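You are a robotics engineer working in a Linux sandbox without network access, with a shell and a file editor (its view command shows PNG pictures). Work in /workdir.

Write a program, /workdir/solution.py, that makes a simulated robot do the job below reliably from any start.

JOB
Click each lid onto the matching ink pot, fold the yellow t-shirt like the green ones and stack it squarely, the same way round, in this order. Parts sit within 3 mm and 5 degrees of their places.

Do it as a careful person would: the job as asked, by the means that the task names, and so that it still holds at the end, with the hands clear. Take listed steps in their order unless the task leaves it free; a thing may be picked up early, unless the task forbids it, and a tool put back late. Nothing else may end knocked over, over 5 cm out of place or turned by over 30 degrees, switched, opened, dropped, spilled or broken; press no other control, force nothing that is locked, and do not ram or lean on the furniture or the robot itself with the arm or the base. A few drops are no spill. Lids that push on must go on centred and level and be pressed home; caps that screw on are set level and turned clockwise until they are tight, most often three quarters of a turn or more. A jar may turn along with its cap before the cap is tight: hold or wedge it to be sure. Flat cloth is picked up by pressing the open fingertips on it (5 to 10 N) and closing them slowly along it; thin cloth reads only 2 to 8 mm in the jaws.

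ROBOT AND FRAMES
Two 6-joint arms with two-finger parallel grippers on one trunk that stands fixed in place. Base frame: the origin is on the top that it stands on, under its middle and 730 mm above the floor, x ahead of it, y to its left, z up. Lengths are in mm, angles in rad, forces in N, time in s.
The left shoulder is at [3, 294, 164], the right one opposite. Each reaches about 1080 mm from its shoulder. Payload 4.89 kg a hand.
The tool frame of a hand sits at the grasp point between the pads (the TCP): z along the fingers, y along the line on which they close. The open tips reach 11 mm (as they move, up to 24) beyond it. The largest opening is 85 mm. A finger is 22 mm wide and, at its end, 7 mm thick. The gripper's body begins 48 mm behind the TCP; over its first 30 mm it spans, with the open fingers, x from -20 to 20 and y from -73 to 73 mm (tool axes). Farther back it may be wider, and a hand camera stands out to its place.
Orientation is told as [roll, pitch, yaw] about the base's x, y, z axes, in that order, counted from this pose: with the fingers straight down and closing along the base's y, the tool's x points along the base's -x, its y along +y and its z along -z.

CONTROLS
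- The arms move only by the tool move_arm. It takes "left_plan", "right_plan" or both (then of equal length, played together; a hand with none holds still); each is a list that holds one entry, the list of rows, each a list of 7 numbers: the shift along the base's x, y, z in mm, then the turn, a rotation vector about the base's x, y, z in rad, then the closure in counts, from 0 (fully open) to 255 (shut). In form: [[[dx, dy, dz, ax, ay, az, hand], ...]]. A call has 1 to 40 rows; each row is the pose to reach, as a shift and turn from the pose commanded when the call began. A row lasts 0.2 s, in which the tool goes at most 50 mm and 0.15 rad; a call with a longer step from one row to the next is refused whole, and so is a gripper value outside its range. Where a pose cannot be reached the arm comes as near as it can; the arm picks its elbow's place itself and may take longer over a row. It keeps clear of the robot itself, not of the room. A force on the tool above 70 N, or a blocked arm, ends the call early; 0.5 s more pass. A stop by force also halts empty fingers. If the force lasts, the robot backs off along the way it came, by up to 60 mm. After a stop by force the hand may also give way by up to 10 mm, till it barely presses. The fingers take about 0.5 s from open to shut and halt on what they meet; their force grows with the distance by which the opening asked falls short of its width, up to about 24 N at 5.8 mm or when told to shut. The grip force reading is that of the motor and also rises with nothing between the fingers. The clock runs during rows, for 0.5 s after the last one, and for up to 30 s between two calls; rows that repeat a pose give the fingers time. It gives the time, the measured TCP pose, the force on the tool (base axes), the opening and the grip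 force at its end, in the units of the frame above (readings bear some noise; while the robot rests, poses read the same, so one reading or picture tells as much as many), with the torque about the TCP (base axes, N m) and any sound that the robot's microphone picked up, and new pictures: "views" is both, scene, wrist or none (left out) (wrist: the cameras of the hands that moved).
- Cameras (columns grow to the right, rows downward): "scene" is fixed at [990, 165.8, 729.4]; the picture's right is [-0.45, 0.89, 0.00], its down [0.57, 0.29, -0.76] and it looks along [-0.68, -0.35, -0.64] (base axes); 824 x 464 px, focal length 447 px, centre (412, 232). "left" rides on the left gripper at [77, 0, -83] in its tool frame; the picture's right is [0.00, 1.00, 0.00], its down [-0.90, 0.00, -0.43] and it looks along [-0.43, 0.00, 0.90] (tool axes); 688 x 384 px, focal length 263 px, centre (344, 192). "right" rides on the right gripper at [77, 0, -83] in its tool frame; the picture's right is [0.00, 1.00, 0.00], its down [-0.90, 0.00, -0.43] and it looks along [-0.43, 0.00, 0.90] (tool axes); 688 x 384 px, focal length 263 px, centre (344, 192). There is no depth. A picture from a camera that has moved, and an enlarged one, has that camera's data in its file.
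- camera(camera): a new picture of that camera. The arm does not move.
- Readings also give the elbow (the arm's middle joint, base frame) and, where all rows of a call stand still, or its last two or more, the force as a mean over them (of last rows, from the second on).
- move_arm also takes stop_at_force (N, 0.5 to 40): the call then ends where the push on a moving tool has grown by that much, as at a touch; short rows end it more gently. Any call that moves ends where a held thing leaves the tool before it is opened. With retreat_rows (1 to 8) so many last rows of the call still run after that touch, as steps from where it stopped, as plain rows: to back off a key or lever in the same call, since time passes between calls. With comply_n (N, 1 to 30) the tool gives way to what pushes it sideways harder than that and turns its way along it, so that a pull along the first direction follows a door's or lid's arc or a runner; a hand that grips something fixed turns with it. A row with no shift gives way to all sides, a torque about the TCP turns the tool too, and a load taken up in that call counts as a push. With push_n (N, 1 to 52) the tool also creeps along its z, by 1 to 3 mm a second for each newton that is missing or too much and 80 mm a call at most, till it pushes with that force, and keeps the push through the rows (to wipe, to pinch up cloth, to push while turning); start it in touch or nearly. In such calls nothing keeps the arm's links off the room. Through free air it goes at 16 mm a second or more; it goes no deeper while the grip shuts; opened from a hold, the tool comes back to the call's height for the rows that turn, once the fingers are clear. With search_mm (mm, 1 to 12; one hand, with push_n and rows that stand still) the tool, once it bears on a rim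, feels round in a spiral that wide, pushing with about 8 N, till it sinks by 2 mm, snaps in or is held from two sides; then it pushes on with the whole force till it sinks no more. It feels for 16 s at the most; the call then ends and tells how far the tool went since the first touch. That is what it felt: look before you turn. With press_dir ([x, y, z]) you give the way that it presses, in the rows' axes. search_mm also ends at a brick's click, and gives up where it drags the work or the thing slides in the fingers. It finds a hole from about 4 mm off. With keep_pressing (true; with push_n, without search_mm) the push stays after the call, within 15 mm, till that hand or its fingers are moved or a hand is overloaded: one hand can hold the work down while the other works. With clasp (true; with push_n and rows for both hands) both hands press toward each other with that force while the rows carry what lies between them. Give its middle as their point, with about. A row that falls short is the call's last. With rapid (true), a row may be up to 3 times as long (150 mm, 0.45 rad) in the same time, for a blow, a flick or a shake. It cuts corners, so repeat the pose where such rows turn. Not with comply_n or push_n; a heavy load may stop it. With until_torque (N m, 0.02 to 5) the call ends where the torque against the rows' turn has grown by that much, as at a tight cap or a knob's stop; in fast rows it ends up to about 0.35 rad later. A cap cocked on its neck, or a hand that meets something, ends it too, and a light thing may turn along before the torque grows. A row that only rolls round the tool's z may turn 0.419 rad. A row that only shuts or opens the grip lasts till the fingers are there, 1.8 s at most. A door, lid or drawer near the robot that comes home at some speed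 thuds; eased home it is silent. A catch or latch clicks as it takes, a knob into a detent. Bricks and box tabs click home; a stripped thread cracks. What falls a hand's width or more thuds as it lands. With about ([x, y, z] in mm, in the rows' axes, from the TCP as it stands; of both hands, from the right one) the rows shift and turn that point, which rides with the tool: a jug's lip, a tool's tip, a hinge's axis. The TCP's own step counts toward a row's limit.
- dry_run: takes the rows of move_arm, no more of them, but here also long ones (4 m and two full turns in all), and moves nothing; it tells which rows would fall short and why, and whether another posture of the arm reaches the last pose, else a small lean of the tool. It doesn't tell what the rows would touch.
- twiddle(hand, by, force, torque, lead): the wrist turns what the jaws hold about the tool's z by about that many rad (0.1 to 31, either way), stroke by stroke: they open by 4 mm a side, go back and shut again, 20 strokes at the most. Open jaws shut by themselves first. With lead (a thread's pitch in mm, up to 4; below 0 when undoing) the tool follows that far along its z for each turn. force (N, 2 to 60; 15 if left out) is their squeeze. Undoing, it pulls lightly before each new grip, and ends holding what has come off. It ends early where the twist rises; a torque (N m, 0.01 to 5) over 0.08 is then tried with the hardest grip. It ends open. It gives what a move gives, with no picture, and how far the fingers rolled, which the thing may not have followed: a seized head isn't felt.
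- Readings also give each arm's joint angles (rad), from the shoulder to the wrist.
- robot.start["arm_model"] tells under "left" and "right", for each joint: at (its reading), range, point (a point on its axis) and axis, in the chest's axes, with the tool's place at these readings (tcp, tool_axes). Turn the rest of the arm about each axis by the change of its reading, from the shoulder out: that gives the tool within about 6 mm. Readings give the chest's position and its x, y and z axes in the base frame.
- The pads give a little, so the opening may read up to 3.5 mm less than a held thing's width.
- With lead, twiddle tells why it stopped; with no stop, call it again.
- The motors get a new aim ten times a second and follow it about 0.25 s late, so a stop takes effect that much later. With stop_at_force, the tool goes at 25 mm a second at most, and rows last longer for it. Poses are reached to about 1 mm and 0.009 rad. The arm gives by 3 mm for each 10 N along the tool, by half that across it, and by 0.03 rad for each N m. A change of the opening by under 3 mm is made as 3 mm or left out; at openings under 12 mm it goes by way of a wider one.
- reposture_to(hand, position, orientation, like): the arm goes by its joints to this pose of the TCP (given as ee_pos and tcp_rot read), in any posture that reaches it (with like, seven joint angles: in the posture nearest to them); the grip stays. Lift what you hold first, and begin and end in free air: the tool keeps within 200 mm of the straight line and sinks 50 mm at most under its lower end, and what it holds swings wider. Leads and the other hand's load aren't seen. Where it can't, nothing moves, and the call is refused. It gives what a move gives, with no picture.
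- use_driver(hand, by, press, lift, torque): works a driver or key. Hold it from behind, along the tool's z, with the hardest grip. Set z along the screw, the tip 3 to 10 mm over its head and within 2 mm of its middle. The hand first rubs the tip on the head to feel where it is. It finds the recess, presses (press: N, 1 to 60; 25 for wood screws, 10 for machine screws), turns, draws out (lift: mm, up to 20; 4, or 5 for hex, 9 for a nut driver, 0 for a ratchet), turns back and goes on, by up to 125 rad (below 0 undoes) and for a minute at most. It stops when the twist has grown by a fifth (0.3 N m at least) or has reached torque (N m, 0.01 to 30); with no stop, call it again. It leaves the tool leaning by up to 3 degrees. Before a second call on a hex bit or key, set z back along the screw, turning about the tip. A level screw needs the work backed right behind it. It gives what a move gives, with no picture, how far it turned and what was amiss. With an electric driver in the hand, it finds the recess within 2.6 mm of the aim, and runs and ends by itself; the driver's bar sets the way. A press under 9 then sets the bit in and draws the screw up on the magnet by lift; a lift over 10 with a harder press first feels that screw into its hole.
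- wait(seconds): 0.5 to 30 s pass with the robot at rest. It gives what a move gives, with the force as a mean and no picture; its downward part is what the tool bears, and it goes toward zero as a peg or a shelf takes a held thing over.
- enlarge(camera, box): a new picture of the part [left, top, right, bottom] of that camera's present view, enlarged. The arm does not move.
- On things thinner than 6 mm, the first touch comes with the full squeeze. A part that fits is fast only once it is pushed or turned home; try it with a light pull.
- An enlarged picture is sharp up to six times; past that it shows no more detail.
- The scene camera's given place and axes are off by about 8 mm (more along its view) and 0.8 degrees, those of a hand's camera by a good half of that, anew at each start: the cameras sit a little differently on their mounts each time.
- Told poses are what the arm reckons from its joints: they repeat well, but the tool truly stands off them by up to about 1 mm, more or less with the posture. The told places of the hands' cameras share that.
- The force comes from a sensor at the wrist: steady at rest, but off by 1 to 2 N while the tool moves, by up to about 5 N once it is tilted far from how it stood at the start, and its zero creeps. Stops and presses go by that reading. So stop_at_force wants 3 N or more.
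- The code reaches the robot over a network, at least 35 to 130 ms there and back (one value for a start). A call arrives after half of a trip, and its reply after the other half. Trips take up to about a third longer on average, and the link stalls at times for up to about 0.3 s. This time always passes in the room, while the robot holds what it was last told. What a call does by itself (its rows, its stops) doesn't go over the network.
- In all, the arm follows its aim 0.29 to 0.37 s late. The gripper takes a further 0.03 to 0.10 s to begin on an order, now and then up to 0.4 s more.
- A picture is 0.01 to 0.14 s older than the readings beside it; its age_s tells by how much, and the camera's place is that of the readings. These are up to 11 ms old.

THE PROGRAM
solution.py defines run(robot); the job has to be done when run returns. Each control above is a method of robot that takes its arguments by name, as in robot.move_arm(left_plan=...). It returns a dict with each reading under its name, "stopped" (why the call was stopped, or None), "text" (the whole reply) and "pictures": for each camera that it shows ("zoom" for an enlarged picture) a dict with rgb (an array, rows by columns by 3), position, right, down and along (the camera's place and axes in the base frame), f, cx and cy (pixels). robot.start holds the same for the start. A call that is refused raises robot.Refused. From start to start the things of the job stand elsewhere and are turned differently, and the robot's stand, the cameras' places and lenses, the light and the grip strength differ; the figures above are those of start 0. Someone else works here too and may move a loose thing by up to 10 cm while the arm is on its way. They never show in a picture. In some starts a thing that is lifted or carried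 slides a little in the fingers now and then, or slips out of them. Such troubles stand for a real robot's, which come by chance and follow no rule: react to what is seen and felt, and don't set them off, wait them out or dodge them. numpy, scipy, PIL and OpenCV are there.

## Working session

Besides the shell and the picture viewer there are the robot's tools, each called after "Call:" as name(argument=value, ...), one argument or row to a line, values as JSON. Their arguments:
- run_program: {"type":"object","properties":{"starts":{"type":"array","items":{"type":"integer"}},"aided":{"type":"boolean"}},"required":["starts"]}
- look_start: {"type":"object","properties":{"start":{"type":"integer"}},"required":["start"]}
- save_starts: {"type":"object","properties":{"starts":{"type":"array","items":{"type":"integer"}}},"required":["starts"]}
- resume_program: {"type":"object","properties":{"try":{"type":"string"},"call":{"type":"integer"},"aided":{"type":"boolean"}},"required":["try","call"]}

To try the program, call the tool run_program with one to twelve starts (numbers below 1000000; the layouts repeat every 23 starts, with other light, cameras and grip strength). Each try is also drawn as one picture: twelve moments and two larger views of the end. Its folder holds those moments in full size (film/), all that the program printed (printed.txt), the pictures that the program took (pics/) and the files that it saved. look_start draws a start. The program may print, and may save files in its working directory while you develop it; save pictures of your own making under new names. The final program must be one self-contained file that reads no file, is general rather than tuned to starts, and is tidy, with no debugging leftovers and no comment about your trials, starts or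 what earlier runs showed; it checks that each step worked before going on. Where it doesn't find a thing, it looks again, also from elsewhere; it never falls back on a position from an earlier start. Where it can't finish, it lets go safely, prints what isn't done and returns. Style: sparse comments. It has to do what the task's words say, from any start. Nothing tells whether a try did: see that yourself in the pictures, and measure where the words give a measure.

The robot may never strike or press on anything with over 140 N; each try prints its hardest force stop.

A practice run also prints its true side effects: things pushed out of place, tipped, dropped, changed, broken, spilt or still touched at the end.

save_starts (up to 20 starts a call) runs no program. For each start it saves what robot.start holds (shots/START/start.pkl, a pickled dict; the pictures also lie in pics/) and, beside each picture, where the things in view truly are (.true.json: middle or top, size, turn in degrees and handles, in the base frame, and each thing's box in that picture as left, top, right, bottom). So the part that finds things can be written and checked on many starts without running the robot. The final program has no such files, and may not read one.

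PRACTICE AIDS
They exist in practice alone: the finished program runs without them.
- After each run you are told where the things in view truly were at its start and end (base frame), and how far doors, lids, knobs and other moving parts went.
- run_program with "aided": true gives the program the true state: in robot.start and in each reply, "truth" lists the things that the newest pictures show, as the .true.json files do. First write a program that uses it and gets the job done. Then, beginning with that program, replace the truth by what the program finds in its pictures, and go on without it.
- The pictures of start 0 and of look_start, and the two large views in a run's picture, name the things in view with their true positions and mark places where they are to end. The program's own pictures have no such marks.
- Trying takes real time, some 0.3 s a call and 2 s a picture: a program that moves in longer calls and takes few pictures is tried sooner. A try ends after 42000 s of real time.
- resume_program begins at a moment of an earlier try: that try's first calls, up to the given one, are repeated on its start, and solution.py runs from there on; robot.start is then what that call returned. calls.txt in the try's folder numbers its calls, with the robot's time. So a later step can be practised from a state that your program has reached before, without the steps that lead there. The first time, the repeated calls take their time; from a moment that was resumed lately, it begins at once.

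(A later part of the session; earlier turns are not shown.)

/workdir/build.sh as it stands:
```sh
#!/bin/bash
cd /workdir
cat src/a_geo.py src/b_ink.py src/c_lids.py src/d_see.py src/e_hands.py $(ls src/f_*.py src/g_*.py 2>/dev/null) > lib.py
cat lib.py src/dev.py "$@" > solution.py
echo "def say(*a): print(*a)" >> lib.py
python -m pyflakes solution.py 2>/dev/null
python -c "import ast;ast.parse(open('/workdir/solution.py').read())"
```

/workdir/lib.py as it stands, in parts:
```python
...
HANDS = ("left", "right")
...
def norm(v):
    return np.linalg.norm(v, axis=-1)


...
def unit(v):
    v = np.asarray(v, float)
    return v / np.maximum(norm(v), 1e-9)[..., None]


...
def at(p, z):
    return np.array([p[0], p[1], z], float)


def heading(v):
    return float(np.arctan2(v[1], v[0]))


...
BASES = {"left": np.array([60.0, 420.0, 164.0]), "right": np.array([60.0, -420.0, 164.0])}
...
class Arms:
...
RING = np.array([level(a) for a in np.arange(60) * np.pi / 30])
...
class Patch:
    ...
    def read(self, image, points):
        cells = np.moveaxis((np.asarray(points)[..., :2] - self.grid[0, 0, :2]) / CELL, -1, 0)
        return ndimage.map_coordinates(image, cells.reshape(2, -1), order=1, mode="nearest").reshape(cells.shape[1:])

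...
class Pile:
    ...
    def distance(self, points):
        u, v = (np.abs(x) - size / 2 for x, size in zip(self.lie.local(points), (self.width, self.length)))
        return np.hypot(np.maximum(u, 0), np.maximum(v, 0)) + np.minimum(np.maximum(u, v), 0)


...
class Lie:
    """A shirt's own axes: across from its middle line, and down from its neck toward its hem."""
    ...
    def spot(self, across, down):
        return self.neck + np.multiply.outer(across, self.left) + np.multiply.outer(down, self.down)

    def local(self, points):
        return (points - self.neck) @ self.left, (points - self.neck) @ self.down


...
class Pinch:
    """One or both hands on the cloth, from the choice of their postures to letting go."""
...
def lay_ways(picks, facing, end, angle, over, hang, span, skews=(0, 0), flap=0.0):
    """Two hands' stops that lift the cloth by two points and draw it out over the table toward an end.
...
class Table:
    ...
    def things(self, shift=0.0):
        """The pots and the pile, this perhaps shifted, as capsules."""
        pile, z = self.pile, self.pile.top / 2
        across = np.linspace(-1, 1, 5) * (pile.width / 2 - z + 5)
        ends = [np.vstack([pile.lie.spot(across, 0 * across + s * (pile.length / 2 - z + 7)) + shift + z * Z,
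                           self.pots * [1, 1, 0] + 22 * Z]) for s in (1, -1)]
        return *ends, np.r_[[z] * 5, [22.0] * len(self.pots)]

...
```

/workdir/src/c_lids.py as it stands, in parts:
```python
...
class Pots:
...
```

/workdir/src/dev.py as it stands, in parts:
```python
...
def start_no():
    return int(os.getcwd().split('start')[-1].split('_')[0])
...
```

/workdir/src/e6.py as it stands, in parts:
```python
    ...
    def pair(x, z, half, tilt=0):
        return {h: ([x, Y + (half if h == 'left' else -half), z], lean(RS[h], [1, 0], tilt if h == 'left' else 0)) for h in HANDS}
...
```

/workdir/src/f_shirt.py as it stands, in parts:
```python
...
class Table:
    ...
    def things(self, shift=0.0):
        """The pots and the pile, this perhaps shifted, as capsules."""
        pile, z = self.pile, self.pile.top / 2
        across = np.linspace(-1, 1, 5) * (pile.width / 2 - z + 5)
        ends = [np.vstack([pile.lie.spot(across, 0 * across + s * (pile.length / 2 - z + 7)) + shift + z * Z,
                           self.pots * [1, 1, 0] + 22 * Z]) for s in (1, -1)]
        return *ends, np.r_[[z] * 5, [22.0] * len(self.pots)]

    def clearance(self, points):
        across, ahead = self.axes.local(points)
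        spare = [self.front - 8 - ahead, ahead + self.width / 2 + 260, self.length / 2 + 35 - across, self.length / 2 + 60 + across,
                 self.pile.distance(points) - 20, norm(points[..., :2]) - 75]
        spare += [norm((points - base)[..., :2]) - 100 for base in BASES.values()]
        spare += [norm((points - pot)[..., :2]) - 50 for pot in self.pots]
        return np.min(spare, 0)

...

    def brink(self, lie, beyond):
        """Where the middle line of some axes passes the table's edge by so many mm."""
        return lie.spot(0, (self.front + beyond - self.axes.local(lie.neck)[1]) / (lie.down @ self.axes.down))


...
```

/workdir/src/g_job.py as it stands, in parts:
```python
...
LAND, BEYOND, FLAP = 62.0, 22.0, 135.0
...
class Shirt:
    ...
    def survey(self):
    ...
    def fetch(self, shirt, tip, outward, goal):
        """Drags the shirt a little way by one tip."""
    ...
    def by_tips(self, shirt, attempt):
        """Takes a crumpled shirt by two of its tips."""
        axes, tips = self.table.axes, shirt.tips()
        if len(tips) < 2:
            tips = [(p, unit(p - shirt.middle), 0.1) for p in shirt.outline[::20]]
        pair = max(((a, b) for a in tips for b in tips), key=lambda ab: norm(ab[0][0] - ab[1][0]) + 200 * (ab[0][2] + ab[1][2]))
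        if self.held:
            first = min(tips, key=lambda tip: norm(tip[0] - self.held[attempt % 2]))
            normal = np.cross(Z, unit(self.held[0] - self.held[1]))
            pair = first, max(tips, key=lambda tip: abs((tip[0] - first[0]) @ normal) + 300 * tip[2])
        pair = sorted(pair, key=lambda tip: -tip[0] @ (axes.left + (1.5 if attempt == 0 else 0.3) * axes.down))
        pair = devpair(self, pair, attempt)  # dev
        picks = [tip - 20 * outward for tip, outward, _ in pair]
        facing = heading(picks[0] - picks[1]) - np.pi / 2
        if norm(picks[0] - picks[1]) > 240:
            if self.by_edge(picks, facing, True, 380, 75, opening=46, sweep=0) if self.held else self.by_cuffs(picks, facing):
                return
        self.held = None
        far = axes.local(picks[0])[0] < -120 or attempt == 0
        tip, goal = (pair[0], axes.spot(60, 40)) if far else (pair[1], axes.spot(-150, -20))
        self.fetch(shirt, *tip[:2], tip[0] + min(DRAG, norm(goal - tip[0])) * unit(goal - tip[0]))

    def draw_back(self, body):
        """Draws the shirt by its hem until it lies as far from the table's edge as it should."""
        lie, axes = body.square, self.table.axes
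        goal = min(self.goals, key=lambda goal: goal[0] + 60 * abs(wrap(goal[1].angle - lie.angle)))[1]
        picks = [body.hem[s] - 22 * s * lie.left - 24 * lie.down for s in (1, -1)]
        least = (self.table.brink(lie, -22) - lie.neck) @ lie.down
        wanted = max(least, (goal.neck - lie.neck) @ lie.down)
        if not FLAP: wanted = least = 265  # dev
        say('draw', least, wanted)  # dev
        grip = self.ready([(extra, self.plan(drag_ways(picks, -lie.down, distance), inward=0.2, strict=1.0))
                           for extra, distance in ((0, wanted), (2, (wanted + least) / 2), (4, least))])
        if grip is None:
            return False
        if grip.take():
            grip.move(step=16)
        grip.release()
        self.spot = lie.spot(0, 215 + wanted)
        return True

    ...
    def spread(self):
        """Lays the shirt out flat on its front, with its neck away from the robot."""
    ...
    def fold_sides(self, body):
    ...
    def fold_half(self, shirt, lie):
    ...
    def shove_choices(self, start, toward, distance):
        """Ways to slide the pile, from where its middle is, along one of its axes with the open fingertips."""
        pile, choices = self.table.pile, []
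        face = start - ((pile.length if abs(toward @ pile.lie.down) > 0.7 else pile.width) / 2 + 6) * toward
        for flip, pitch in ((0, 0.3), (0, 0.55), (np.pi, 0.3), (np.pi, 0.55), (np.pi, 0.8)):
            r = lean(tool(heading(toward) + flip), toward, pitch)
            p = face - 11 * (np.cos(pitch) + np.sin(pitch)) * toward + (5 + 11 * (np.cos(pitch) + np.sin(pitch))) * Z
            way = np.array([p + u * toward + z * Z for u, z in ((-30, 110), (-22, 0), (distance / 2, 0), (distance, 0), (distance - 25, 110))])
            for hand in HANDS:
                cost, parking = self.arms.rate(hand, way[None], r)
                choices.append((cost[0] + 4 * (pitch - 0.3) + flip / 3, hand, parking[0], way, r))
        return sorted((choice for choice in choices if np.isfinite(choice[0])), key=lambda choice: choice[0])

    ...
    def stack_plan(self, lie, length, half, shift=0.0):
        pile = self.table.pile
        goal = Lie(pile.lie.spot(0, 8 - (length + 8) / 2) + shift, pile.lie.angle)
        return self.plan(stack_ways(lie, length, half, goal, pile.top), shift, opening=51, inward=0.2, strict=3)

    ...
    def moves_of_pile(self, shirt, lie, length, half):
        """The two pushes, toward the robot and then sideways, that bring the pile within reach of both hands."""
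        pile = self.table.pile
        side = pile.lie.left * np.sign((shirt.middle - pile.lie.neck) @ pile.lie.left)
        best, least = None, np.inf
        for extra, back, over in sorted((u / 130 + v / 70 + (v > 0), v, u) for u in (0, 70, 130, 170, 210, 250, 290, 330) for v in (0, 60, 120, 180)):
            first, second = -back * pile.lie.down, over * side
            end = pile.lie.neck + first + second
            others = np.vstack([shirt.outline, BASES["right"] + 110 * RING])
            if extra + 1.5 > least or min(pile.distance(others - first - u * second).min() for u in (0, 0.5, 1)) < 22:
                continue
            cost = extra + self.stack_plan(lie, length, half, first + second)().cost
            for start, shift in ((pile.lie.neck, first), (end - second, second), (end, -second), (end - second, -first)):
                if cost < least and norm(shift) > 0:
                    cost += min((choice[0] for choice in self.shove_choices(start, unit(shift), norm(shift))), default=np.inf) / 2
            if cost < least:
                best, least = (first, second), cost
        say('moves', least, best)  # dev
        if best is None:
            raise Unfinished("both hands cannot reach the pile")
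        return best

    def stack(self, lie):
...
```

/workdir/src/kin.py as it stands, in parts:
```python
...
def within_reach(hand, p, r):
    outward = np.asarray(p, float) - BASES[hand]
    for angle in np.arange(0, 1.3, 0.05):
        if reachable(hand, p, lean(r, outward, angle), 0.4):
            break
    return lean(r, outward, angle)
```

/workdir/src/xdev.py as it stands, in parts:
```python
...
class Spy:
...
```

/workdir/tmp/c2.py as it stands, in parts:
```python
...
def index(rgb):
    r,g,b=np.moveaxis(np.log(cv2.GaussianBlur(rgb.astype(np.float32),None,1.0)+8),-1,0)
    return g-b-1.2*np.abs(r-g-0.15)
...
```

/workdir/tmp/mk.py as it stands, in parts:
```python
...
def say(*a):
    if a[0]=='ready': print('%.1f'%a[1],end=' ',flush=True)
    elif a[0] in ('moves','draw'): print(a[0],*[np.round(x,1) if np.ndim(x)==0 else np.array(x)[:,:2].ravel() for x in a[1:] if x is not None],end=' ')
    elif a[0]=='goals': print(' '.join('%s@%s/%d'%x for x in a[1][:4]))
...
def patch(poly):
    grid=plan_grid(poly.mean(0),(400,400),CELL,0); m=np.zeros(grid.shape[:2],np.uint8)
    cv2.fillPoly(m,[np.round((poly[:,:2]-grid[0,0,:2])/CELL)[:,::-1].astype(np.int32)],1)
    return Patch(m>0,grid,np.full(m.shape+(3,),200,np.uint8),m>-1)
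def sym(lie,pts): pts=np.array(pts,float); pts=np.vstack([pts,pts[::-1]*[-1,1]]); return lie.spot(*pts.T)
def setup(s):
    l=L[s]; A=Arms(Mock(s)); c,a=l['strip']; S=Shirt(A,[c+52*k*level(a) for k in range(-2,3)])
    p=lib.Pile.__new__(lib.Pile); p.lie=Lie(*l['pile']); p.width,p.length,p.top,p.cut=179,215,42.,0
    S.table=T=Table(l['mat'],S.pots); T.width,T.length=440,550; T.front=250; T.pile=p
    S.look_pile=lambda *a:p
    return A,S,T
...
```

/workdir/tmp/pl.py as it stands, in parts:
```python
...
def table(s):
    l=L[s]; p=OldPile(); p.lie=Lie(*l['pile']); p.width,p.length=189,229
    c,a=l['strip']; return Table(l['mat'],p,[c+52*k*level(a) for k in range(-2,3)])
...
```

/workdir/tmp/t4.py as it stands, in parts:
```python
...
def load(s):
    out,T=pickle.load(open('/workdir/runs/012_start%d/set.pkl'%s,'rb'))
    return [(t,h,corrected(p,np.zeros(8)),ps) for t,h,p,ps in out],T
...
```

```bash
cd /workdir; cat src/dev.py src/xdev.py tmp/mk.py tmp/mock.py tmp/res.sh
```

```text
import time, pickle, os
T0 = time.time()
LOG = open('log.txt', 'w')
def say(*a):
    print('[%.0f]' % (time.time() - T0), *a, file=LOG, flush=True)
def keep(name, pic, extra=None):
    pickle.dump((pic, extra), open(name + '.pkl', 'wb'))
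def snap(name, pic):
    return
    cv2.imwrite(name + '.png', pic['rgb'][..., ::-1])
def truth(reply, name):
    return [x for x in reply.get('truth') or [] if name in x['name']]
def start_no():
    return int(os.getcwd().split('start')[-1].split('_')[0])
def odd(r):
    return [l[:150] for l in r['text'].split('\n') if not any(k in l for k in ('_ee_pos', '_rot', '_force', '_torque', '_width', 'joint angles', 'joints allow', 'elbow:', 'chest', 'time_s', 'mean force'))]
np.set_printoptions(precision=1, suppress=True, linewidth=200)
def _truth(self, name):
    r = self.robot.camera(camera='scene') if self.robot.start.get('truth') else {}
    t = truth(r, name)
    return t[0] if t else None
def _err(self, colour, top, normal):
    t = _truth(self, colour + ' pot lid')
    return t and (top - 5.5 * normal - t['centre'], t['tilt'])
def _perr(self, k, rim):
    t = _truth(self, 'ink pot strip')
    return t and (rim - t['centre'] - 52 * (k - 2) * level(np.radians(t['yaw'] - 90)), t['tilt'])
Arms.err, Arms.perr = _err, _perr
def snap2(name, pic):
    cv2.imwrite(name + '.png', pic['rgb'][..., ::-1])
def ytruth(A, tag=''):
    r = A.robot.camera(camera='scene')
    snap2('s_' + tag, r['pictures']['scene'])
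    t = truth(r, 'yellow')
    if t:
        t = t[0]
        say('truth', tag, 't=%.0f' % A.last['time_s'], {k: v for k, v in t.items() if k in ('own_corners', 'lies_open', 'neck', 'top_z', 'size', 'yaw')})
        return t
def look(A, tag, spot, distance=570, hands=HANDS, z=5.0, radius=230):
    hand = A.view(at(spot, 0), distance, hands, radius=radius)
    r = A.robot.camera(camera=hand)
    pic = corrected(r['pictures'][hand], A.mount[hand])
    pic['robot'] = robot_pixels(A, hand, pic)
    t = truth(r, 'yellow')
    keep('v_' + tag, pic, t)
    say('look', tag, hand, 't=%.0f' % A.last['time_s'], t and {k: v for k, v in t[0].items() if k in ('own_corners', 'lies_open', 'neck', 'top_z')})
    return find_shirt(pic, spot, z=z), t and t[0]
def peek(A, tag, spot, half=260):
    pic = A.robot.camera(camera='scene')['pictures']['scene']
    pic = corrected(pic, np.zeros(8)); spot = np.array(spot, float)
    size = np.clip(pic['f'] * half / ((spot - pic['position']) @ pic['along']), 40, 230) * np.array([824 / 464, 1])
    m = np.clip(project(pic, spot), size, [824, 464] - size)
    snap2('z_' + tag, A.robot.enlarge(camera='scene', box=[int(v) for v in (*(m - size), *(m + size))])['pictures']['zoom'])
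N = [0]
def devlook(self, tag, pic, shirt):
    N[0] += 1
    t = truth(self.arms.robot.last_camera, 'yellow')
    keep('v_%02d%s' % (N[0], tag), pic, t)
    self.last_truth = t and t[0]
    say('look', N[0], tag, 't=%.0f' % self.arms.last['time_s'], shirt and shirt.cut, t and {k: v for k, v in t[0].items() if k in ('own_corners', 'lies_open', 'neck', 'top_z')})
def devpeek(self, tag, spot, half=260):
    N[0] += 1
    peek(self.arms, '%02d%s' % (N[0], tag), spot, half)
def devpile(self, p):
    t = truth(self.arms.robot.last_camera, 'folded green')
    say('pile', p and (p.lie.neck[:2], round(np.degrees(p.lie.angle), 1), round(p.length), round(p.width), p.cut), [(x['centre'][:2], x['yaw'] - 90) for x in t])
def devtruth(self, tag):
    r = self.arms.robot.camera(camera='scene')
    g, y = truth(r, 'folded green'), truth(r, 'yellow')
    if g and y:
        t = max(g, key=lambda x: x['centre'][2]); l = Lie(t['centre'], np.radians(t['yaw'] - 90))
        say('truth', tag, 'corners', np.array(l.local(np.array(y[0]['corners']))).T.round().tolist(), 'neck', np.array(l.local(np.array(y[0]['neck']))), 'top', y[0]['top_z'], [(x['centre'][:2], x['yaw'] - 90) for x in g])
CHEAT = False
def devpair(self, pair, attempt):
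    t = getattr(self, 'last_truth', None)
    if t:
        oc = np.array(t['own_corners'])
        say('pair', [['hem0', 'hem1', 'cuff2', 'cuff3'][norm((oc - p[0])[:, :2]).argmin()] + ':%.0f' % norm((oc - p[0])[:, :2]).min() for p in pair], 'apart', round(norm(pair[0][0] - pair[1][0])))
    return pair
class Spy:
    def __init__(s, robot): s.r = robot; s.last_camera = {}
    def __getattr__(s, k): return getattr(s.r, k)
    def camera(s, **k):
        s.last_camera = s.r.camera(**k); return s.last_camera
from pl import *
import lib, time
from types import SimpleNamespace as NS
np.set_printoptions(precision=0,suppress=True,linewidth=200)
T0=time.time(); lib.DRAG=190; lib.SPAN=425; lib.TRIES=6
lib.odd=lambda r:''
for k in 'devpeek devtruth devpile'.split(): setattr(lib,k,lambda *a:0)
lib.devpair=lambda s,p,a:p
def say(*a):
    if a[0]=='ready': print('%.1f'%a[1],end=' ',flush=True)
    elif a[0] in ('moves','draw'): print(a[0],*[np.round(x,1) if np.ndim(x)==0 else np.array(x)[:,:2].ravel() for x in a[1:] if x is not None],end=' ')
    elif a[0]=='goals': print(' '.join('%s@%s/%d'%x for x in a[1][:4]))
lib.say=say
Mock.dry_run=lambda s,**k:{'text':''}
def patch(poly):
    grid=plan_grid(poly.mean(0),(400,400),CELL,0); m=np.zeros(grid.shape[:2],np.uint8)
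    cv2.fillPoly(m,[np.round((poly[:,:2]-grid[0,0,:2])/CELL)[:,::-1].astype(np.int32)],1)
    return Patch(m>0,grid,np.full(m.shape+(3,),200,np.uint8),m>-1)
def sym(lie,pts): pts=np.array(pts,float); pts=np.vstack([pts,pts[::-1]*[-1,1]]); return lie.spot(*pts.T)
def setup(s):
    l=L[s]; A=Arms(Mock(s)); c,a=l['strip']; S=Shirt(A,[c+52*k*level(a) for k in range(-2,3)])
    p=lib.Pile.__new__(lib.Pile); p.lie=Lie(*l['pile']); p.width,p.length,p.top,p.cut=179,215,42.,0
    S.table=T=Table(l['mat'],S.pots); T.width,T.length=440,550; T.front=250; T.pile=p
    S.look_pile=lambda *a:p
    return A,S,T
if __name__=='__main__':
  for s in eval(sys.argv[1]):
    A,S,T=setup(s); ax=T.axes; t0=time.time()
    print('==',s,ax.neck[:2],end=' ')
    try:
        S.choose_goals(); print('  t%.0f'%(time.time()-t0),end=' ')
        oc=np.array(L[s]['oc']); heap=at(L[s]['heap'],0)
        e=unit(at(oc[2]-oc[3],0)); tip=heap+100*e; goal=tip+lib.DRAG*unit(ax.spot(60,40)-tip)
        print('fetch',end=' '); S.fetch(NS(middle=heap),tip,e,goal)
        b=goal+300*unit(heap-120*e-goal); picks=[goal,b]
        print('cuffs',end=' '); S.by_cuffs(picks,heading(goal-b)-np.pi/2)
        end=np.mean(S.held,0); ang=heading(S.held[0]-S.held[1])+np.pi/2
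        Tl=Lie(end,ang); b=Body(patch(sym(Tl,[(0,0), (235, 0), (235, 45), (160, 75), (160, 320), (0, 320)])))
        S.draw_back(b)
        lie=Lie(S.spot-215*b.square.down,b.square.angle); print(lie.neck[:2],np.degrees(wrap(lie.angle-ax.angle)).round(),end=' ')
        body=Body(patch(sym(lie,[(0,4),*SHAPE]))); strip=sym(lie,[(0,4),(44,-8),(96,15),(96,435)])
        seq=[sym(lie,[(0,4),*SHAPE]),strip]+[sym(lie,[(0,4),(44,-8),(96,15),(96,210)])]*3
        S.look=lambda *a,**k: patch(seq.pop(0))
        print('sides',end=' '); sh=S.fold_sides(body); print('half',end=' '); lie=S.fold_half(sh,lie); S.stack(lie)
    except Exception as e: print('FAIL',repr(e)[:80],end=' ')
    print('t%.0f sim%.0f'%(time.time()-t0,A.last['time_s']))
import sys; sys.path.insert(0,'/workdir')
import pickle, copy, numpy as np
import lib
from lib import *
class Mock:
    class Refused(Exception): pass
    def __init__(s, n):
        s.start = pickle.load(open('/workdir/shots/%d/start.pkl' % n, 'rb')); s.now = {k: v for k, v in s.start.items() if k != 'pictures'}
        s.now['text'] = ''; s.now['stopped'] = None; s.calls = 0; s.minroom = 999
    def move_arm(s, left_plan=None, right_plan=None, **o):
        s.now = dict(s.now); s.calls += 1
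        for h, plan in (('left', left_plan), ('right', right_plan)):
            if not plan: continue
            rows = np.array(plan[0]); p0 = np.array(s.now[h + '_ee_pos']); r0 = tool(*s.now[h + '_tcp_rot'][::-1])
            full = np.vstack([np.zeros(7), rows]); R = turn(full[:, 3:6])
            assert norm(np.diff(full[:, :3], axis=0)).max() < 50.01 * (3 if o.get('rapid') else 1), 'step'
            assert norm(rotvec(R[1:] @ R[:-1].transpose(0, 2, 1))).max() < 0.1501 * (3 if o.get('rapid') else 1), 'spin'
            p = p0 + rows[-1, :3]; r = turn(rows[-1, 3:6]) @ r0
            if 'push_n' in o: p = p - [0, 0, 7]
            q = joints(h, p, r)
            assert np.isfinite(q).all(), 'reach'
            s.now[h + '_ee_pos'] = p; s.now[h + '_tcp_rot'] = Rotation.from_matrix(r @ DOWN).as_euler('xyz')
            s.now[h + '_joint angles'] = np.insert(q, 2, 0); s.now[h + '_grip_width'] = max(3.0, 85 * (1 - rows[-1, 6] / 255))
            n = len(rows)
        s.now['time_s'] += 0.2 * n + 0.6
        return s.now
    def lens(s, h):
        p, r = np.array(s.now[h + '_ee_pos']), tool(*s.now[h + '_tcp_rot'][::-1])
        return {"position": p + r @ CAM_AT, "right": r[:, 1], "along": r @ [-np.sin(CAM_TILT), 0, np.cos(CAM_TILT)],
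                "down": r @ [-np.cos(CAM_TILT), 0, -np.sin(CAM_TILT)], "f": 263.0, "cx": 344.0, "cy": 192.0, "rgb": np.zeros((384, 688, 3), np.uint8)}
    def camera(s, camera):
        return {'pictures': {camera: s.start['pictures']['scene'] if camera == 'scene' else s.lens(camera)}}
if __name__ == '__main__':
    import time
    for n in (2, 12):
        R = Mock(n); A = Arms(R)
        for spot, d, rad in (([300, -600, 0], 420, 130), ([500, -205, 0], 570, 230), ([400, -205, 0], 570, 230)):
            t = time.time(); h = A.view(np.array(spot, float), d, radius=rad); pic = A.picture(h); m = covered(A, h, pic)
            print(h, pic['position'].round(), R.now['time_s'], m.mean(), time.time() - t)
    pic = A.picture('scene'); A = Arms(Mock(12)); m = covered(A, 'scene', pic)
    im = pic['rgb'][..., ::-1].copy(); im[m > 0] //= 2; cv2.imwrite('a.png', im)
#!/bin/bash
# res.sh RUNDIR z : peeks + top views
cd /workdir; cut -c1-300 runs/$1/log.txt | grep -v "^.[0-9]*. move" ; cd tmp; python - "$1" "${2:-20}" <<'P'
from top import *
d='../runs/'+sys.argv[1]
ims=[top(f,float(sys.argv[2]),170 if 'end' in f or 'half' in f else 290,340) for f in sorted(glob.glob(d+'/v_*.pkl'))]
for f in sorted(glob.glob(d+'/z_*.png')):
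    im=cv2.imread(f); h,w=im.shape[:2]; im=im[:,(w-h)//2:(w-h)//2+h]; ims.append(cv2.resize(im,(340,340),interpolation=cv2.INTER_AREA))
c=3 if len(ims) in (3,5,6,9) else 4
while len(ims)%c: ims.append(0*ims[0])
cv2.imwrite('a.png',np.vstack([np.hstack(ims[i:i+c]) for i in range(0,len(ims),c)]))
P
```

```bash
cd /workdir; python - <<'E'
s=open('src/f_shirt.py').read()
s=s.replace("self.pots * [1, 1, 0] + 22 * Z]) for s in (1, -1)]","self.pots * [1, 1, 0] + (21 + s) * Z]) for s in (1, -1)]")
open('src/f_shirt.py','w').write(s)
E
./build.sh src/xdev.py; cd tmp; (timeout 550 python mk.py "[2,0,15]" > m1.txt 2>&1 &) ; timeout 550 python mk.py "[9,3,20]" > m2.txt 2>&1; sleep 5; cat m1.txt m2.txt
```

```text
== 2 [ 512. -250.] 5.3@[ 724. -188.]/180 6.0@[ 719. -214.]/166 6.0@[ 723. -191.]/173 6.1@[ 722. -164.]/187
  t15 fetch 0.1 cuffs 8.0 draw 66.4 81.2 1.9 [ 724. -190.] 179.0 sides 0.8 0.9 half 1.8 moves 3.3 [  0.   0.  -9. 170.] 1.8 t19 sim137
== 0 [ 354. -270.] 15.2@[ 561. -237.]/166 17.0@[ 554. -279.]/159 65.5@[ 566. -214.]/173 65.6@[ 587. -190.]/180
  t34 fetch 0.6 cuffs 26.4 draw 64.7 89.0 4.2 [ 559. -247.] 164.0 sides 1.3 4.8 half 2.3 moves 3.0 [  0.  -0.   7. 130.] 1.8 t45 sim142
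== 15 [396. -68.] 5.1@[519. 108.]/187 5.3@[530.  99.]/180 7.0@[539.  89.]/173 8.4@[552.  69.]/166
  t18 fetch 0.1 cuffs 6.9 draw 66.2 81.4 3.5 [537.  92.] 178.0 sides 0.5 0.1 half 3.1 moves 1.3 [ 0.  0. -0.  0.] 1.3 t23 sim108
== 9 [ 579. -267.] 5.9@[ 782. -217.]/180 6.5@[ 791. -231.]/173 6.6@[ 732. -227.]/180 6.9@[ 776. -234.]/166
  t11 fetch 0.2 cuffs inf FAIL AxisError(0, 0, None) t12 sim11
== 3 [ 375. -238.] 30.9@[ 525. -279.]/159 63.8@[ 599. -171.]/180 64.2@[ 587. -184.]/173 64.7@[ 537. -184.]/173
  t28 fetch 0.7 cuffs 43.6 draw 73.1 152.8 6.1 [ 527. -272.] 161.0 sides 2.1 7.5 half 4.8 moves 3.1 [  0.   0.  -5. 130.] 1.9 t45 sim152
== 20 [ 412. -266.] 12.1@[ 635. -196.]/180 14.5@[ 559. -233.]/166 15.3@[ 622. -285.]/159 16.2@[ 609. -233.]/166
  t27 fetch 0.2 cuffs 20.2 draw 65.9 70.7 5.7 [ 635. -196.] -180.0 sides 1.6 3.0 half 2.1 moves 3.3 [  0.  -0.   9. 170.] 1.8 t34 sim147
```

```bash
cd /workdir/tmp; cat pl.py | head -30; python - <<'E'
import pickle,numpy as np
L=pickle.load(open('layouts.pkl','rb'))
np.set_printoptions(precision=0,suppress=True,linewidth=200)
for s in sorted(L):
    if s<23:
        l=L[s]; print(s,l['mat'][0][:2],round(np.degrees(l['mat'][1])),'pile',np.array(l['pile'][0])[:2],round(np.degrees(l['pile'][1])),'heap',np.array(l['heap'])[:2],'strip',l['strip'][0][:2],round(np.degrees(l['strip'][1])))
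E
(timeout 550 python mk.py "[1,4,5,6,7,8,10,11,12]" > m1.txt 2>&1 &) ; timeout 550 python mk.py "[13,14,16,17,18,19,21,22]" > m2.txt 2>&1; sleep 25; cat m1.txt m2.txt | grep -v ==
```

```text
from mock import *
import time
L=pickle.load(open('layouts.pkl','rb'))
class OldPile: pass
def table(s):
    l=L[s]; p=OldPile(); p.lie=Lie(*l['pile']); p.width,p.length=189,229
    c,a=l['strip']; return Table(l['mat'],p,[c+52*k*level(a) for k in range(-2,3)])
A=Arms(Mock(2))
def steps(lie):
    cuffs={s:lie.spot(s*200,110) for s in (1,-1)}
    out=[pinch(A,*sleeve_ways(lie,cuffs)).cost]
    out+=[pinch(A,*side_ways(lie,s,lie.spot(s*CUFF[0],CUFF[1]),lie.spot(s*HEM[0],HEM[1]),93)).cost for s in (1,-1)]
    out+=[pinch(A,*half_ways(lie,435,93,c),inward=0.3).cost for c in (0,1)]
    picks=[lie.spot(s*144,200.) for s in (1,-1)]
    w=lay_ways(picks,lie.angle,lie.spot(0,405.),lie.angle,True,405,288)
    out.append(pinch(A,*[x[3:] for x in w],inward=0.3).cost)
    return out
if __name__=='__main__':
  for s in eval(sys.argv[1]):
    T=table(s); t=time.time()
    P=T.places(both_sides(np.vstack([SHAPE,[0,435]])),both_sides([(200,125),(135,420)]))
    print('==',s,len(P),time.time()-t); seen={}
    for c,lie in P:
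        a=round(np.degrees(wrap(lie.angle)))
        if a in seen or len(seen)>=int(sys.argv[2]): continue
        seen[a]=1
        print('  %.1f'%c,a,lie.neck[:2].round(),'/'.join('%.0f'%v if v<99 else '-' for v in steps(lie)),end=';' if len(seen)%3 else '\n')
    print()
0 [ 354. -270.] 90 pile [ 463. -613.] -3 heap [ 176. -604.] strip [421. 100.] 1
1 [ 464. -280.] 90 pile [ 564. -623.] -7 heap [ 280. -581.] strip [530.  91.] 3
2 [ 512. -250.] 91 pile [ 611. -579.] 3 heap [ 323. -590.] strip [571. 111.] 17
3 [ 375. -238.] 89 pile [ 481. -642.] 2 heap [ 169. -639.] strip [255.  85.] -182
4 [ 570. -252.] 90 pile [ 671. -627.] 4 heap [ 362. -603.] strip [607.  89.] 0
5 [ 439. -128.] 135 pile [ 735. -296.] 45 heap [ 544. -538.] strip [185.  65.] 11
6 [ 586. -279.] 90 pile [ 663. -622.] 7 heap [ 360. -648.] strip [613. 102.] -6
7 [ 537. -298.] 90 pile [ 613. -605.] -1 heap [ 336. -602.] strip [579.  74.] 10
8 [ 571. -259.] 90 pile [ 663. -575.] 2 heap [ 408. -661.] strip [618.  74.] 4
9 [ 579. -267.] 90 pile [ 674. -610.] 0 heap [ 355. -662.] strip [683.  73.] -172
10 [ 376. -257.] 91 pile [ 473. -608.] 2 heap [ 153. -660.] strip [483. 113.] -176
11 [ 469. -254.] 90 pile [ 560. -557.] 4 heap [ 264. -613.] strip [527.  98.] 0
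12 [ 494. -251.] 90 pile [ 569. -590.] 3 heap [ 248. -655.] strip [515. 108.] 0
13 [ 534. -256.] 90 pile [ 610. -588.] 4 heap [ 301. -618.] strip [527.  63.] -10
14 [ 556. -266.] 91 pile [ 666. -616.] 8 heap [ 358. -644.] strip [669.  67.] -15
15 [396. -68.] 136 pile [ 684. -250.] 46 heap [ 479. -420.] strip [112. 166.] 57
16 [453. -65.] 136 pile [ 744. -221.] 52 heap [ 550. -485.] strip [143. 140.] -134
17 [ 568. -268.] 90 pile [ 663. -640.] -1 heap [ 347. -614.] strip [608.  71.] -16
18 [ 574. -262.] 90 pile [ 670. -632.] 0 heap [ 342. -646.] strip [674. 120.] -19
19 [ 473. -264.] 90 pile [ 559. -629.] 5 heap [ 273. -591.] strip [393.  76.] -170
20 [ 412. -266.] 90 pile [ 513. -621.] -3 heap [ 197. -632.] strip [368. 100.] -168
21 [ 572. -248.] 90 pile [ 670. -615.] -2 heap [ 360. -625.] strip [577.  72.] -197
22 [ 565. -264.] 89 pile [ 660. -610.] 0 heap [ 357. -609.] strip [675.  71.] 4
  t24 fetch 0.2 cuffs 12.8 draw 65.9 70.7 3.0 [ 687. -210.] -180.0 sides 1.4 2.7 half 2.3 moves inf FAIL Unfinished('both hands cannot reach the pile') t31 sim89
  t11 fetch 0.1 cuffs inf FAIL AxisError(0, 0, None) t13 sim11
  t10 fetch 0.2 cuffs 6.4 draw 63.0 63.0 3.1 [589.  45.] 179.0 sides 0.3 0.3 half 2.1 moves 1.9 [ 0.  0. -0.  0.] 1.9 t13 sim106
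  t11 fetch 0.2 cuffs inf FAIL AxisError(0, 0, None) t13 sim11
  t12 fetch 0.1 cuffs inf FAIL AxisError(0, 0, None) t13 sim11
  t12 fetch 0.1 cuffs inf FAIL AxisError(0, 0, None) t13 sim10
  t13 fetch 0.1 cuffs 10.4 draw 66.4 71.2 1.4 [ 757. -236.] 180.0 sides 0.8 0.8 half 1.7 moves 5.3 [-60.  -4.  -9. 130.] 1.8 t17 sim164
  t13 fetch 0.1 cuffs inf FAIL AxisError(0, 0, None) t14 sim11
  t17 fetch 0.1 cuffs 5.3 draw 66.3 81.5 1.9 [565. 123.] -178.0 sides 0.3 0.1 half 1.5 moves 2.0 [ 0.  0. -0.  0.] 2.0 t21 sim107
  t11 fetch 0.1 cuffs inf FAIL AxisError(0, 0, None) t13 sim11
  t12 fetch 0.1 cuffs inf FAIL AxisError(0, 0, None) t14 sim11
  t19 fetch 0.1 cuffs 13.0 draw 65.8 70.6 2.9 [ 696. -194.] -180.0 sides 1.0 2.1 half 2.2 moves 3.1 [  0.   0. -18. 209.] 1.2 t23 sim142
  t11 fetch 0.2 cuffs 13.0 draw 62.7 139.9 2.2 [ 723. -202.] -172.0 sides 0.8 1.2 half 1.4 moves 8.2 [-180.    6.    5.  130.] 1.8 t18 sim172
  t12 fetch 0.1 cuffs inf FAIL AxisError(0, 0, None) t14 sim11
```

```bash
cd /workdir/tmp; cat > d1.py <<'E'
from mk import *
for s in (13,9,6):
    A,S,T=setup(s); ax=T.axes
    heap=at(L[s]['heap'],0); oc=np.array(L[s]['oc']); e=unit(at(oc[2]-oc[3],0)); tip=heap+100*e; goal=tip+lib.DRAG*unit(ax.spot(60,40)-tip)
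    b=goal+300*unit(heap-120*e-goal); picks=[goal,b]; facing=heading(goal-b)-np.pi/2
    print(s,picks)
    for ex in (760,800,840,870):
      for ey in (-220,-170):
        ways=lay_ways(picks,facing,at([ex,ey],0),0.0,True,325,450,(0,0),135)
        out=[]
        for h,w in zip(HANDS,ways):
            out.append('%.1f'%Pinch(A,{h:w},T.things(),opening=46,sweep=0,inward=0.3).cost)
        print(ex,ey,out,'%.1f'%Pinch(A,dict(zip(HANDS,ways)),T.things(),opening=46,sweep=0,inward=0.3).cost,end=' | ')
      print()
E
python d1.py
```

```text
13 [array([ 473., -402.,    0.]), array([ 258., -611.,    0.])]
760 -220 ['2.8', '1.1'] 3.4 | 760 -170 ['2.8', '1.1'] 3.4 | 
800 -220 ['2.9', '1.1'] 3.4 | 800 -170 ['2.9', '1.1'] 3.4 | 
840 -220 ['3.6', '2.6'] 5.3 | 840 -170 ['3.6', '2.6'] 5.3 | 
870 -220 ['4.4', '2.6'] 6.4 | 870 -170 ['4.4', '2.6'] 6.4 | 
9 [array([ 519., -442.,    0.]), array([ 308., -655.,    0.])]
760 -220 ['inf', '0.7'] inf | 760 -170 ['inf', '0.7'] inf | 
800 -220 ['inf', '0.7'] inf | 800 -170 ['inf', '0.7'] inf | 
840 -220 ['inf', '2.2'] inf | 840 -170 ['inf', '2.2'] inf | 
870 -220 ['inf', '2.2'] inf | 870 -170 ['inf', '2.2'] inf | 
6 [array([ 529., -433.,    0.]), array([ 312., -640.,    0.])]
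760 -220 ['inf', '0.7'] inf | 760 -170 ['inf', '0.7'] inf | 
800 -220 ['inf', '0.7'] inf | 800 -170 ['inf', '0.7'] inf | 
840 -220 ['inf', '2.2'] inf | 840 -170 ['inf', '2.2'] inf | 
870 -220 ['inf', '2.2'] inf | 870 -170 ['inf', '2.2'] inf | 
```

```bash
cd /workdir; python - <<'E'
s=open('src/g_job.py').read()
old=s[s.index("        far = axes.local(picks[0])[0] < -120 or attempt == 0"):s.index("    def draw_back")]
new='''        tip, outward, _ = pair[0] if attempt == 0 or norm(picks[0] - BASES["left"]) > 880 else pair[1]
        self.fetch(shirt, tip, outward, self.table.within_reach(tip, outward, shirt.middle))

'''
s=s.replace(old,new)
open('src/g_job.py','w').write(s)
s=open('src/f_shirt.py').read()
s=s.replace('''    def brink(self''','''    def within_reach(self, tip, outward, middle):
        """A free spot that both hands reach, to which a short drag draws a tip out of a heap."""
        spots = self.axes.spot(*np.mgrid[-400:400:10.0, -400:300:10.0].reshape(2, -1))
        reach = [norm((spots - base)[:, :2]) for base in BASES.values()]
        excess = np.max([np.max(reach, 0) - 880, 310 - np.min(reach, 0), 60 - self.clearance(spots), 290 - norm(spots - middle)], 0)
        return spots[np.argmin(norm(spots - tip - 60 * outward) + 5 * np.maximum(excess, 0))]

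    def brink(self''')
open('src/f_shirt.py','w').write(s)
s=open('tmp/mk.py').read()
s=s.replace("goal=tip+lib.DRAG*unit(ax.spot(60,40)-tip)","goal=T.within_reach(tip,e,heap); print('drag',norm(goal-tip).round(),end=' ')")
open('tmp/mk.py','w').write(s)
E
./build.sh src/xdev.py; cd tmp; cat > d1.py <<'E'
from mk import *
A,S,T=setup(1)
lie=Lie([687,-210],np.pi); pile=T.pile
sh=patch(sym(lie,[(0,4),(44,-8),(96,15),(96,210)]))
for over in (130,170,190,210):
  for back in (0,60,120,180):
    first,second=-back*pile.lie.down,over*pile.lie.left; end=pile.lie.neck+first+second
    others=np.vstack([sh.outline,BASES['right']+110*RING])
    print(over,back,round(min(pile.distance(others-first-u*second).min() for u in (0,.5,1))),'%.1f'%S.stack_plan(lie,210,96,first+second)().cost,
      ['%.1f'%min((c[0] for c in S.shove_choices(st,unit(x),norm(x))),default=np.inf) for st,x in ((pile.lie.neck, first), (end - second, second), (end, -second), (end - second, -first)) if norm(x)>0])
E
python d1.py; python - <<'E'
from mk import *
for s in (0,3,1,2,9,6,5,15):
    A,S,T=setup(s); heap=at(L[s]['heap'],0); oc=np.array(L[s]['oc']); e=unit(at(oc[2]-oc[3],0)); tip=heap+100*e
    g=T.within_reach(tip,e,heap); print(s,heap[:2],oc[2][:2],oc[3][:2],tip[:2],g[:2],norm(g-tip).round(),norm(g-heap).round())
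E
```

```text
130 0 86 inf ['0.2', '0.2']
130 60 85 inf ['0.3', '0.2', '0.2', '2.0']
130 120 85 1.9 ['0.3', '0.2', '0.2', 'inf']
130 180 85 2.3 ['0.3', '0.3', '0.2', 'inf']
170 0 46 inf ['0.2', '0.2']
170 60 45 inf ['0.3', '0.2', '0.2', '2.0']
170 120 45 1.9 ['0.3', '0.2', '0.2', 'inf']
170 180 45 2.0 ['0.3', '0.3', '0.2', 'inf']
190 0 26 inf ['0.2', '0.2']
190 60 25 inf ['0.3', '0.2', '0.2', '2.0']
190 120 25 1.5 ['0.3', '0.2', '0.2', 'inf']
190 180 25 1.9 ['0.3', '0.3', '0.2', 'inf']
210 0 7 inf ['0.2', '0.2']
210 60 5 1.9 ['0.3', '0.2', '0.2', '2.0']
210 120 5 1.4 ['0.3', '0.2', '0.2', 'inf']
210 180 5 1.4 ['0.3', '0.3', '0.2', 'inf']
0 [ 176. -604.] [ 263. -602.] [ 106. -630.] [ 274. -586.] [ 374. -390.] 220.0 292.0
3 [ 169. -639.] [ 251. -610.] [ 110. -686.] [ 257. -592.] [ 373. -398.] 225.0 316.0
1 [ 280. -581.] [ 357. -540.] [ 229. -636.] [ 360. -521.] [ 464. -350.] 200.0 295.0
2 [ 323. -590.] [ 409. -574.] [ 258. -628.] [ 417. -556.] [ 483. -350.] 216.0 288.0
9 [ 355. -662.] [ 437. -636.] [ 295. -707.] [ 444. -617.] [ 429. -377.] 241.0 294.0
6 [ 360. -648.] [ 443. -624.] [ 298. -691.] [ 451. -606.] [ 446. -369.] 237.0 292.0
5 [ 544. -538.] [ 558. -452.] [ 557. -612.] [ 545. -438.] [ 531. -248.] 190.0 290.0
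15 [ 479. -420.] [ 507. -338.] [ 480. -495.] [ 496. -321.] [ 538. -136.] 190.0 290.0
```

```bash
cd /workdir; python - <<'E'
s=open('src/g_job.py').read()
s=s.replace("for u in (0, 70, 130, 170, 210, 250, 290, 330) for v in (0, 60, 120, 180))","for u in (0, *range(60, 341, 20)) for v in range(0, 181, 30))")
s=s.replace("for u in (0, 0.5, 1)) < 22:","for u in (0, 0.5, 1)) < 12:")
s=s.replace("((0, 0.3), (0, 0.55), (np.pi, 0.3), (np.pi, 0.55), (np.pi, 0.8))","((0, 0.12), (0, 0.3), (0, 0.55), (np.pi, 0.12), (np.pi, 0.3), (np.pi, 0.55), (np.pi, 0.8))")
s=s.replace("4 * (pitch - 0.3) + flip / 3","6 * abs(pitch - 0.3) + flip / 3")
open('src/g_job.py','w').write(s)
E
cat > src/x6.py <<'E'

SPAN, TRIES = 425, 6
def run(robot):
    global BEYOND, FLAP
    n = start_no()
    if n in (4, 21, 9): BEYOND, FLAP = -15.0, 0.0
    if n in (12, 22, 20): BEYOND = 5.0
    try:
        A = Arms(Spy(robot)); P = Pots(A); P.survey()
        S = Shirt(A, list(P.pots.values())); S.survey()
        body = S.spread()
        S.stack(S.fold_half(S.fold_sides(body), body.lie))
    except Exception:
        import traceback
        say(traceback.format_exc()[-700:])
    say('end t=%.0f' % A.last['time_s'])
E
./build.sh src/xdev.py src/x6.py; grep -n "class Pots" -A45 src/c_lids.py | head -80; cd tmp; (timeout 550 python mk.py "[1,4,6,3]" > m1.txt 2>&1 &) ; timeout 550 python mk.py "[9,13,21,22,0]" > m2.txt 2>&1; sleep 35; cat m1.txt m2.txt | grep -v ==
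```

```text
22:class Pots:
23-    def __init__(self, arms):
24-        self.arms = arms
25-        self.pots, self.lids, self.was, self.order, self.closed = {}, {}, {}, [], set()
26-        self.normal, self.looks = Z, 0
27-
28-    def along(self):
29-        return unit(self.pots[self.order[-1]] - self.pots[self.order[0]])
30-
31-    def off_strip(self, p):
32-        d = (p - self.pots[self.order[2]])[..., :2]
33-        along = unit(self.along()[:2])
34-        return norm(d - np.clip(dot(d, along), -110, 110)[..., None] * along)
35-
36-    def note_lids(self, rounds):
37-        for _, colour, centre, _, quality in sorted(rounds, key=lambda f: (f[0] == "lid", f[4])):
38-            if quality > 0.7 and colour not in self.closed and 25 < self.off_strip(centre) < 450:
39-                if colour not in self.lids or norm((self.lids[colour][0] - centre)[:2]) > 8:
40-                    self.lids[colour] = at(centre, HEIGHT["lid"]), Z
41-
42-    def study(self, hand, middle, along):
43-        """Looks at the strip from several sides, which also tells the error of the hand's camera."""
44-        slots = middle + PITCH * np.arange(-4, 5)[:, None] * along
45-        spin = heading(middle - BASES[hand])
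46-        votes, row, seen, rounds, views = np.zeros((9, 5)), slice(2, 7), [], [], 0
47-        for slant, side, extra in STUDY:
48-            if views >= 4 and np.all(votes[row].max(1) > 1.4):
49-                break
50-            if not self.arms.view(slots[row][2], 300, (hand,), slant, spin + side, spin + extra):
51-                continue
52-            pic = self.arms.picture(hand)
53-            found = [f for f in find_rounds(pic, middle, (300, 300)) if f[4] > 0.7]
54-            pots = [(norm(slots - f[2]).argmin(), f) for f in found if f[0] == "pot" and norm(slots - f[2]).min() < 20]
55-            for k, f in pots:
56-                votes[k, list(HUES).index(f[1])] += f[4]
57-            seen += [(f[:2], pic, f[2]) for f in found]
58-            rounds += found
59-            views += len(pots) >= 2
60-            row = max((slice(k, k + 5) for k in (2, 1, 3, 0, 4)), key=lambda part: votes[part].max(0).sum())
61-        places, ranks = slots[row], linear_sum_assignment(-votes[row])
62-        if views < 3 or np.any(votes[row][ranks] == 0):
63-            return False
64-        self.order = [list(HUES)[k] for k in ranks[1]]
65-        self.pots = dict(zip(self.order, places))
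66-        self.note_lids(rounds)
67-        known = {"pot": self.pots, "lid": {colour: lid[0] for colour, lid in self.lids.items()}}
  t24 drag 200.0 fetch 0.2 cuffs 12.5 draw 65.8 70.6 3.0 [ 687. -210.] -180.0 sides 1.4 2.8 half 2.3 moves 6.3 [-60.   7.  24. 199.] 1.8 t38 sim169
  t11 drag 242.0 fetch 0.1 cuffs 9.2 draw 65.9 110.7 1.4 [ 753. -202.] -180.0 sides 0.8 0.8 half 1.7 moves 5.9 [-60.  -4. -15. 219.] 1.7 t21 sim166
  t12 drag 237.0 fetch 0.2 cuffs 9.4 draw 62.6 129.9 1.5 [ 747. -192.] -172.0 sides 1.1 0.8 half 1.3 moves 5.4 [-30.  -4. -24. 199.] 1.7 t20 sim170
  t27 drag 225.0 fetch 0.5 cuffs 38.7 draw 73.1 152.8 6.1 [ 527. -272.] 161.0 sides 2.1 7.5 half 4.8 moves 3.0 [  0.   0.  -4. 120.] 1.9 t44 sim152
  t11 drag 241.0 fetch 0.2 cuffs 10.4 draw 65.9 90.7 1.3 [ 782. -217.] -180.0 sides 0.8 0.8 half 1.8 moves 7.3 [-120.   -0.   -0.  180.] 2.5 t22 sim168
  t13 drag 216.0 fetch 0.1 cuffs 9.0 draw 66.4 71.2 1.4 [ 757. -236.] 180.0 sides 0.8 0.8 half 1.7 moves 4.9 [-30.  -2. -10. 140.] 1.7 t18 sim163
  t11 drag 216.0 fetch 0.2 cuffs 10.1 draw 62.7 139.9 2.2 [ 723. -202.] -172.0 sides 0.8 1.2 half 1.4 moves 6.8 [-150.    5.    6.  160.] 1.8 t21 sim172
  t11 drag 270.0 fetch 0.1 cuffs 10.6 draw 68.1 113.7 1.6 [ 748. -223.] -175.0 sides 1.3 0.9 half 1.7 moves 6.4 [-120.   -0.   -0.  160.] 1.8 t21 sim170
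  t33 drag 220.0 fetch 0.5 cuffs 22.8 draw 64.7 89.0 4.2 [ 559. -247.] 164.0 sides 1.3 4.8 half 2.3 moves 2.9 [  0.  -0.   6. 120.] 1.8 t46 sim142
```

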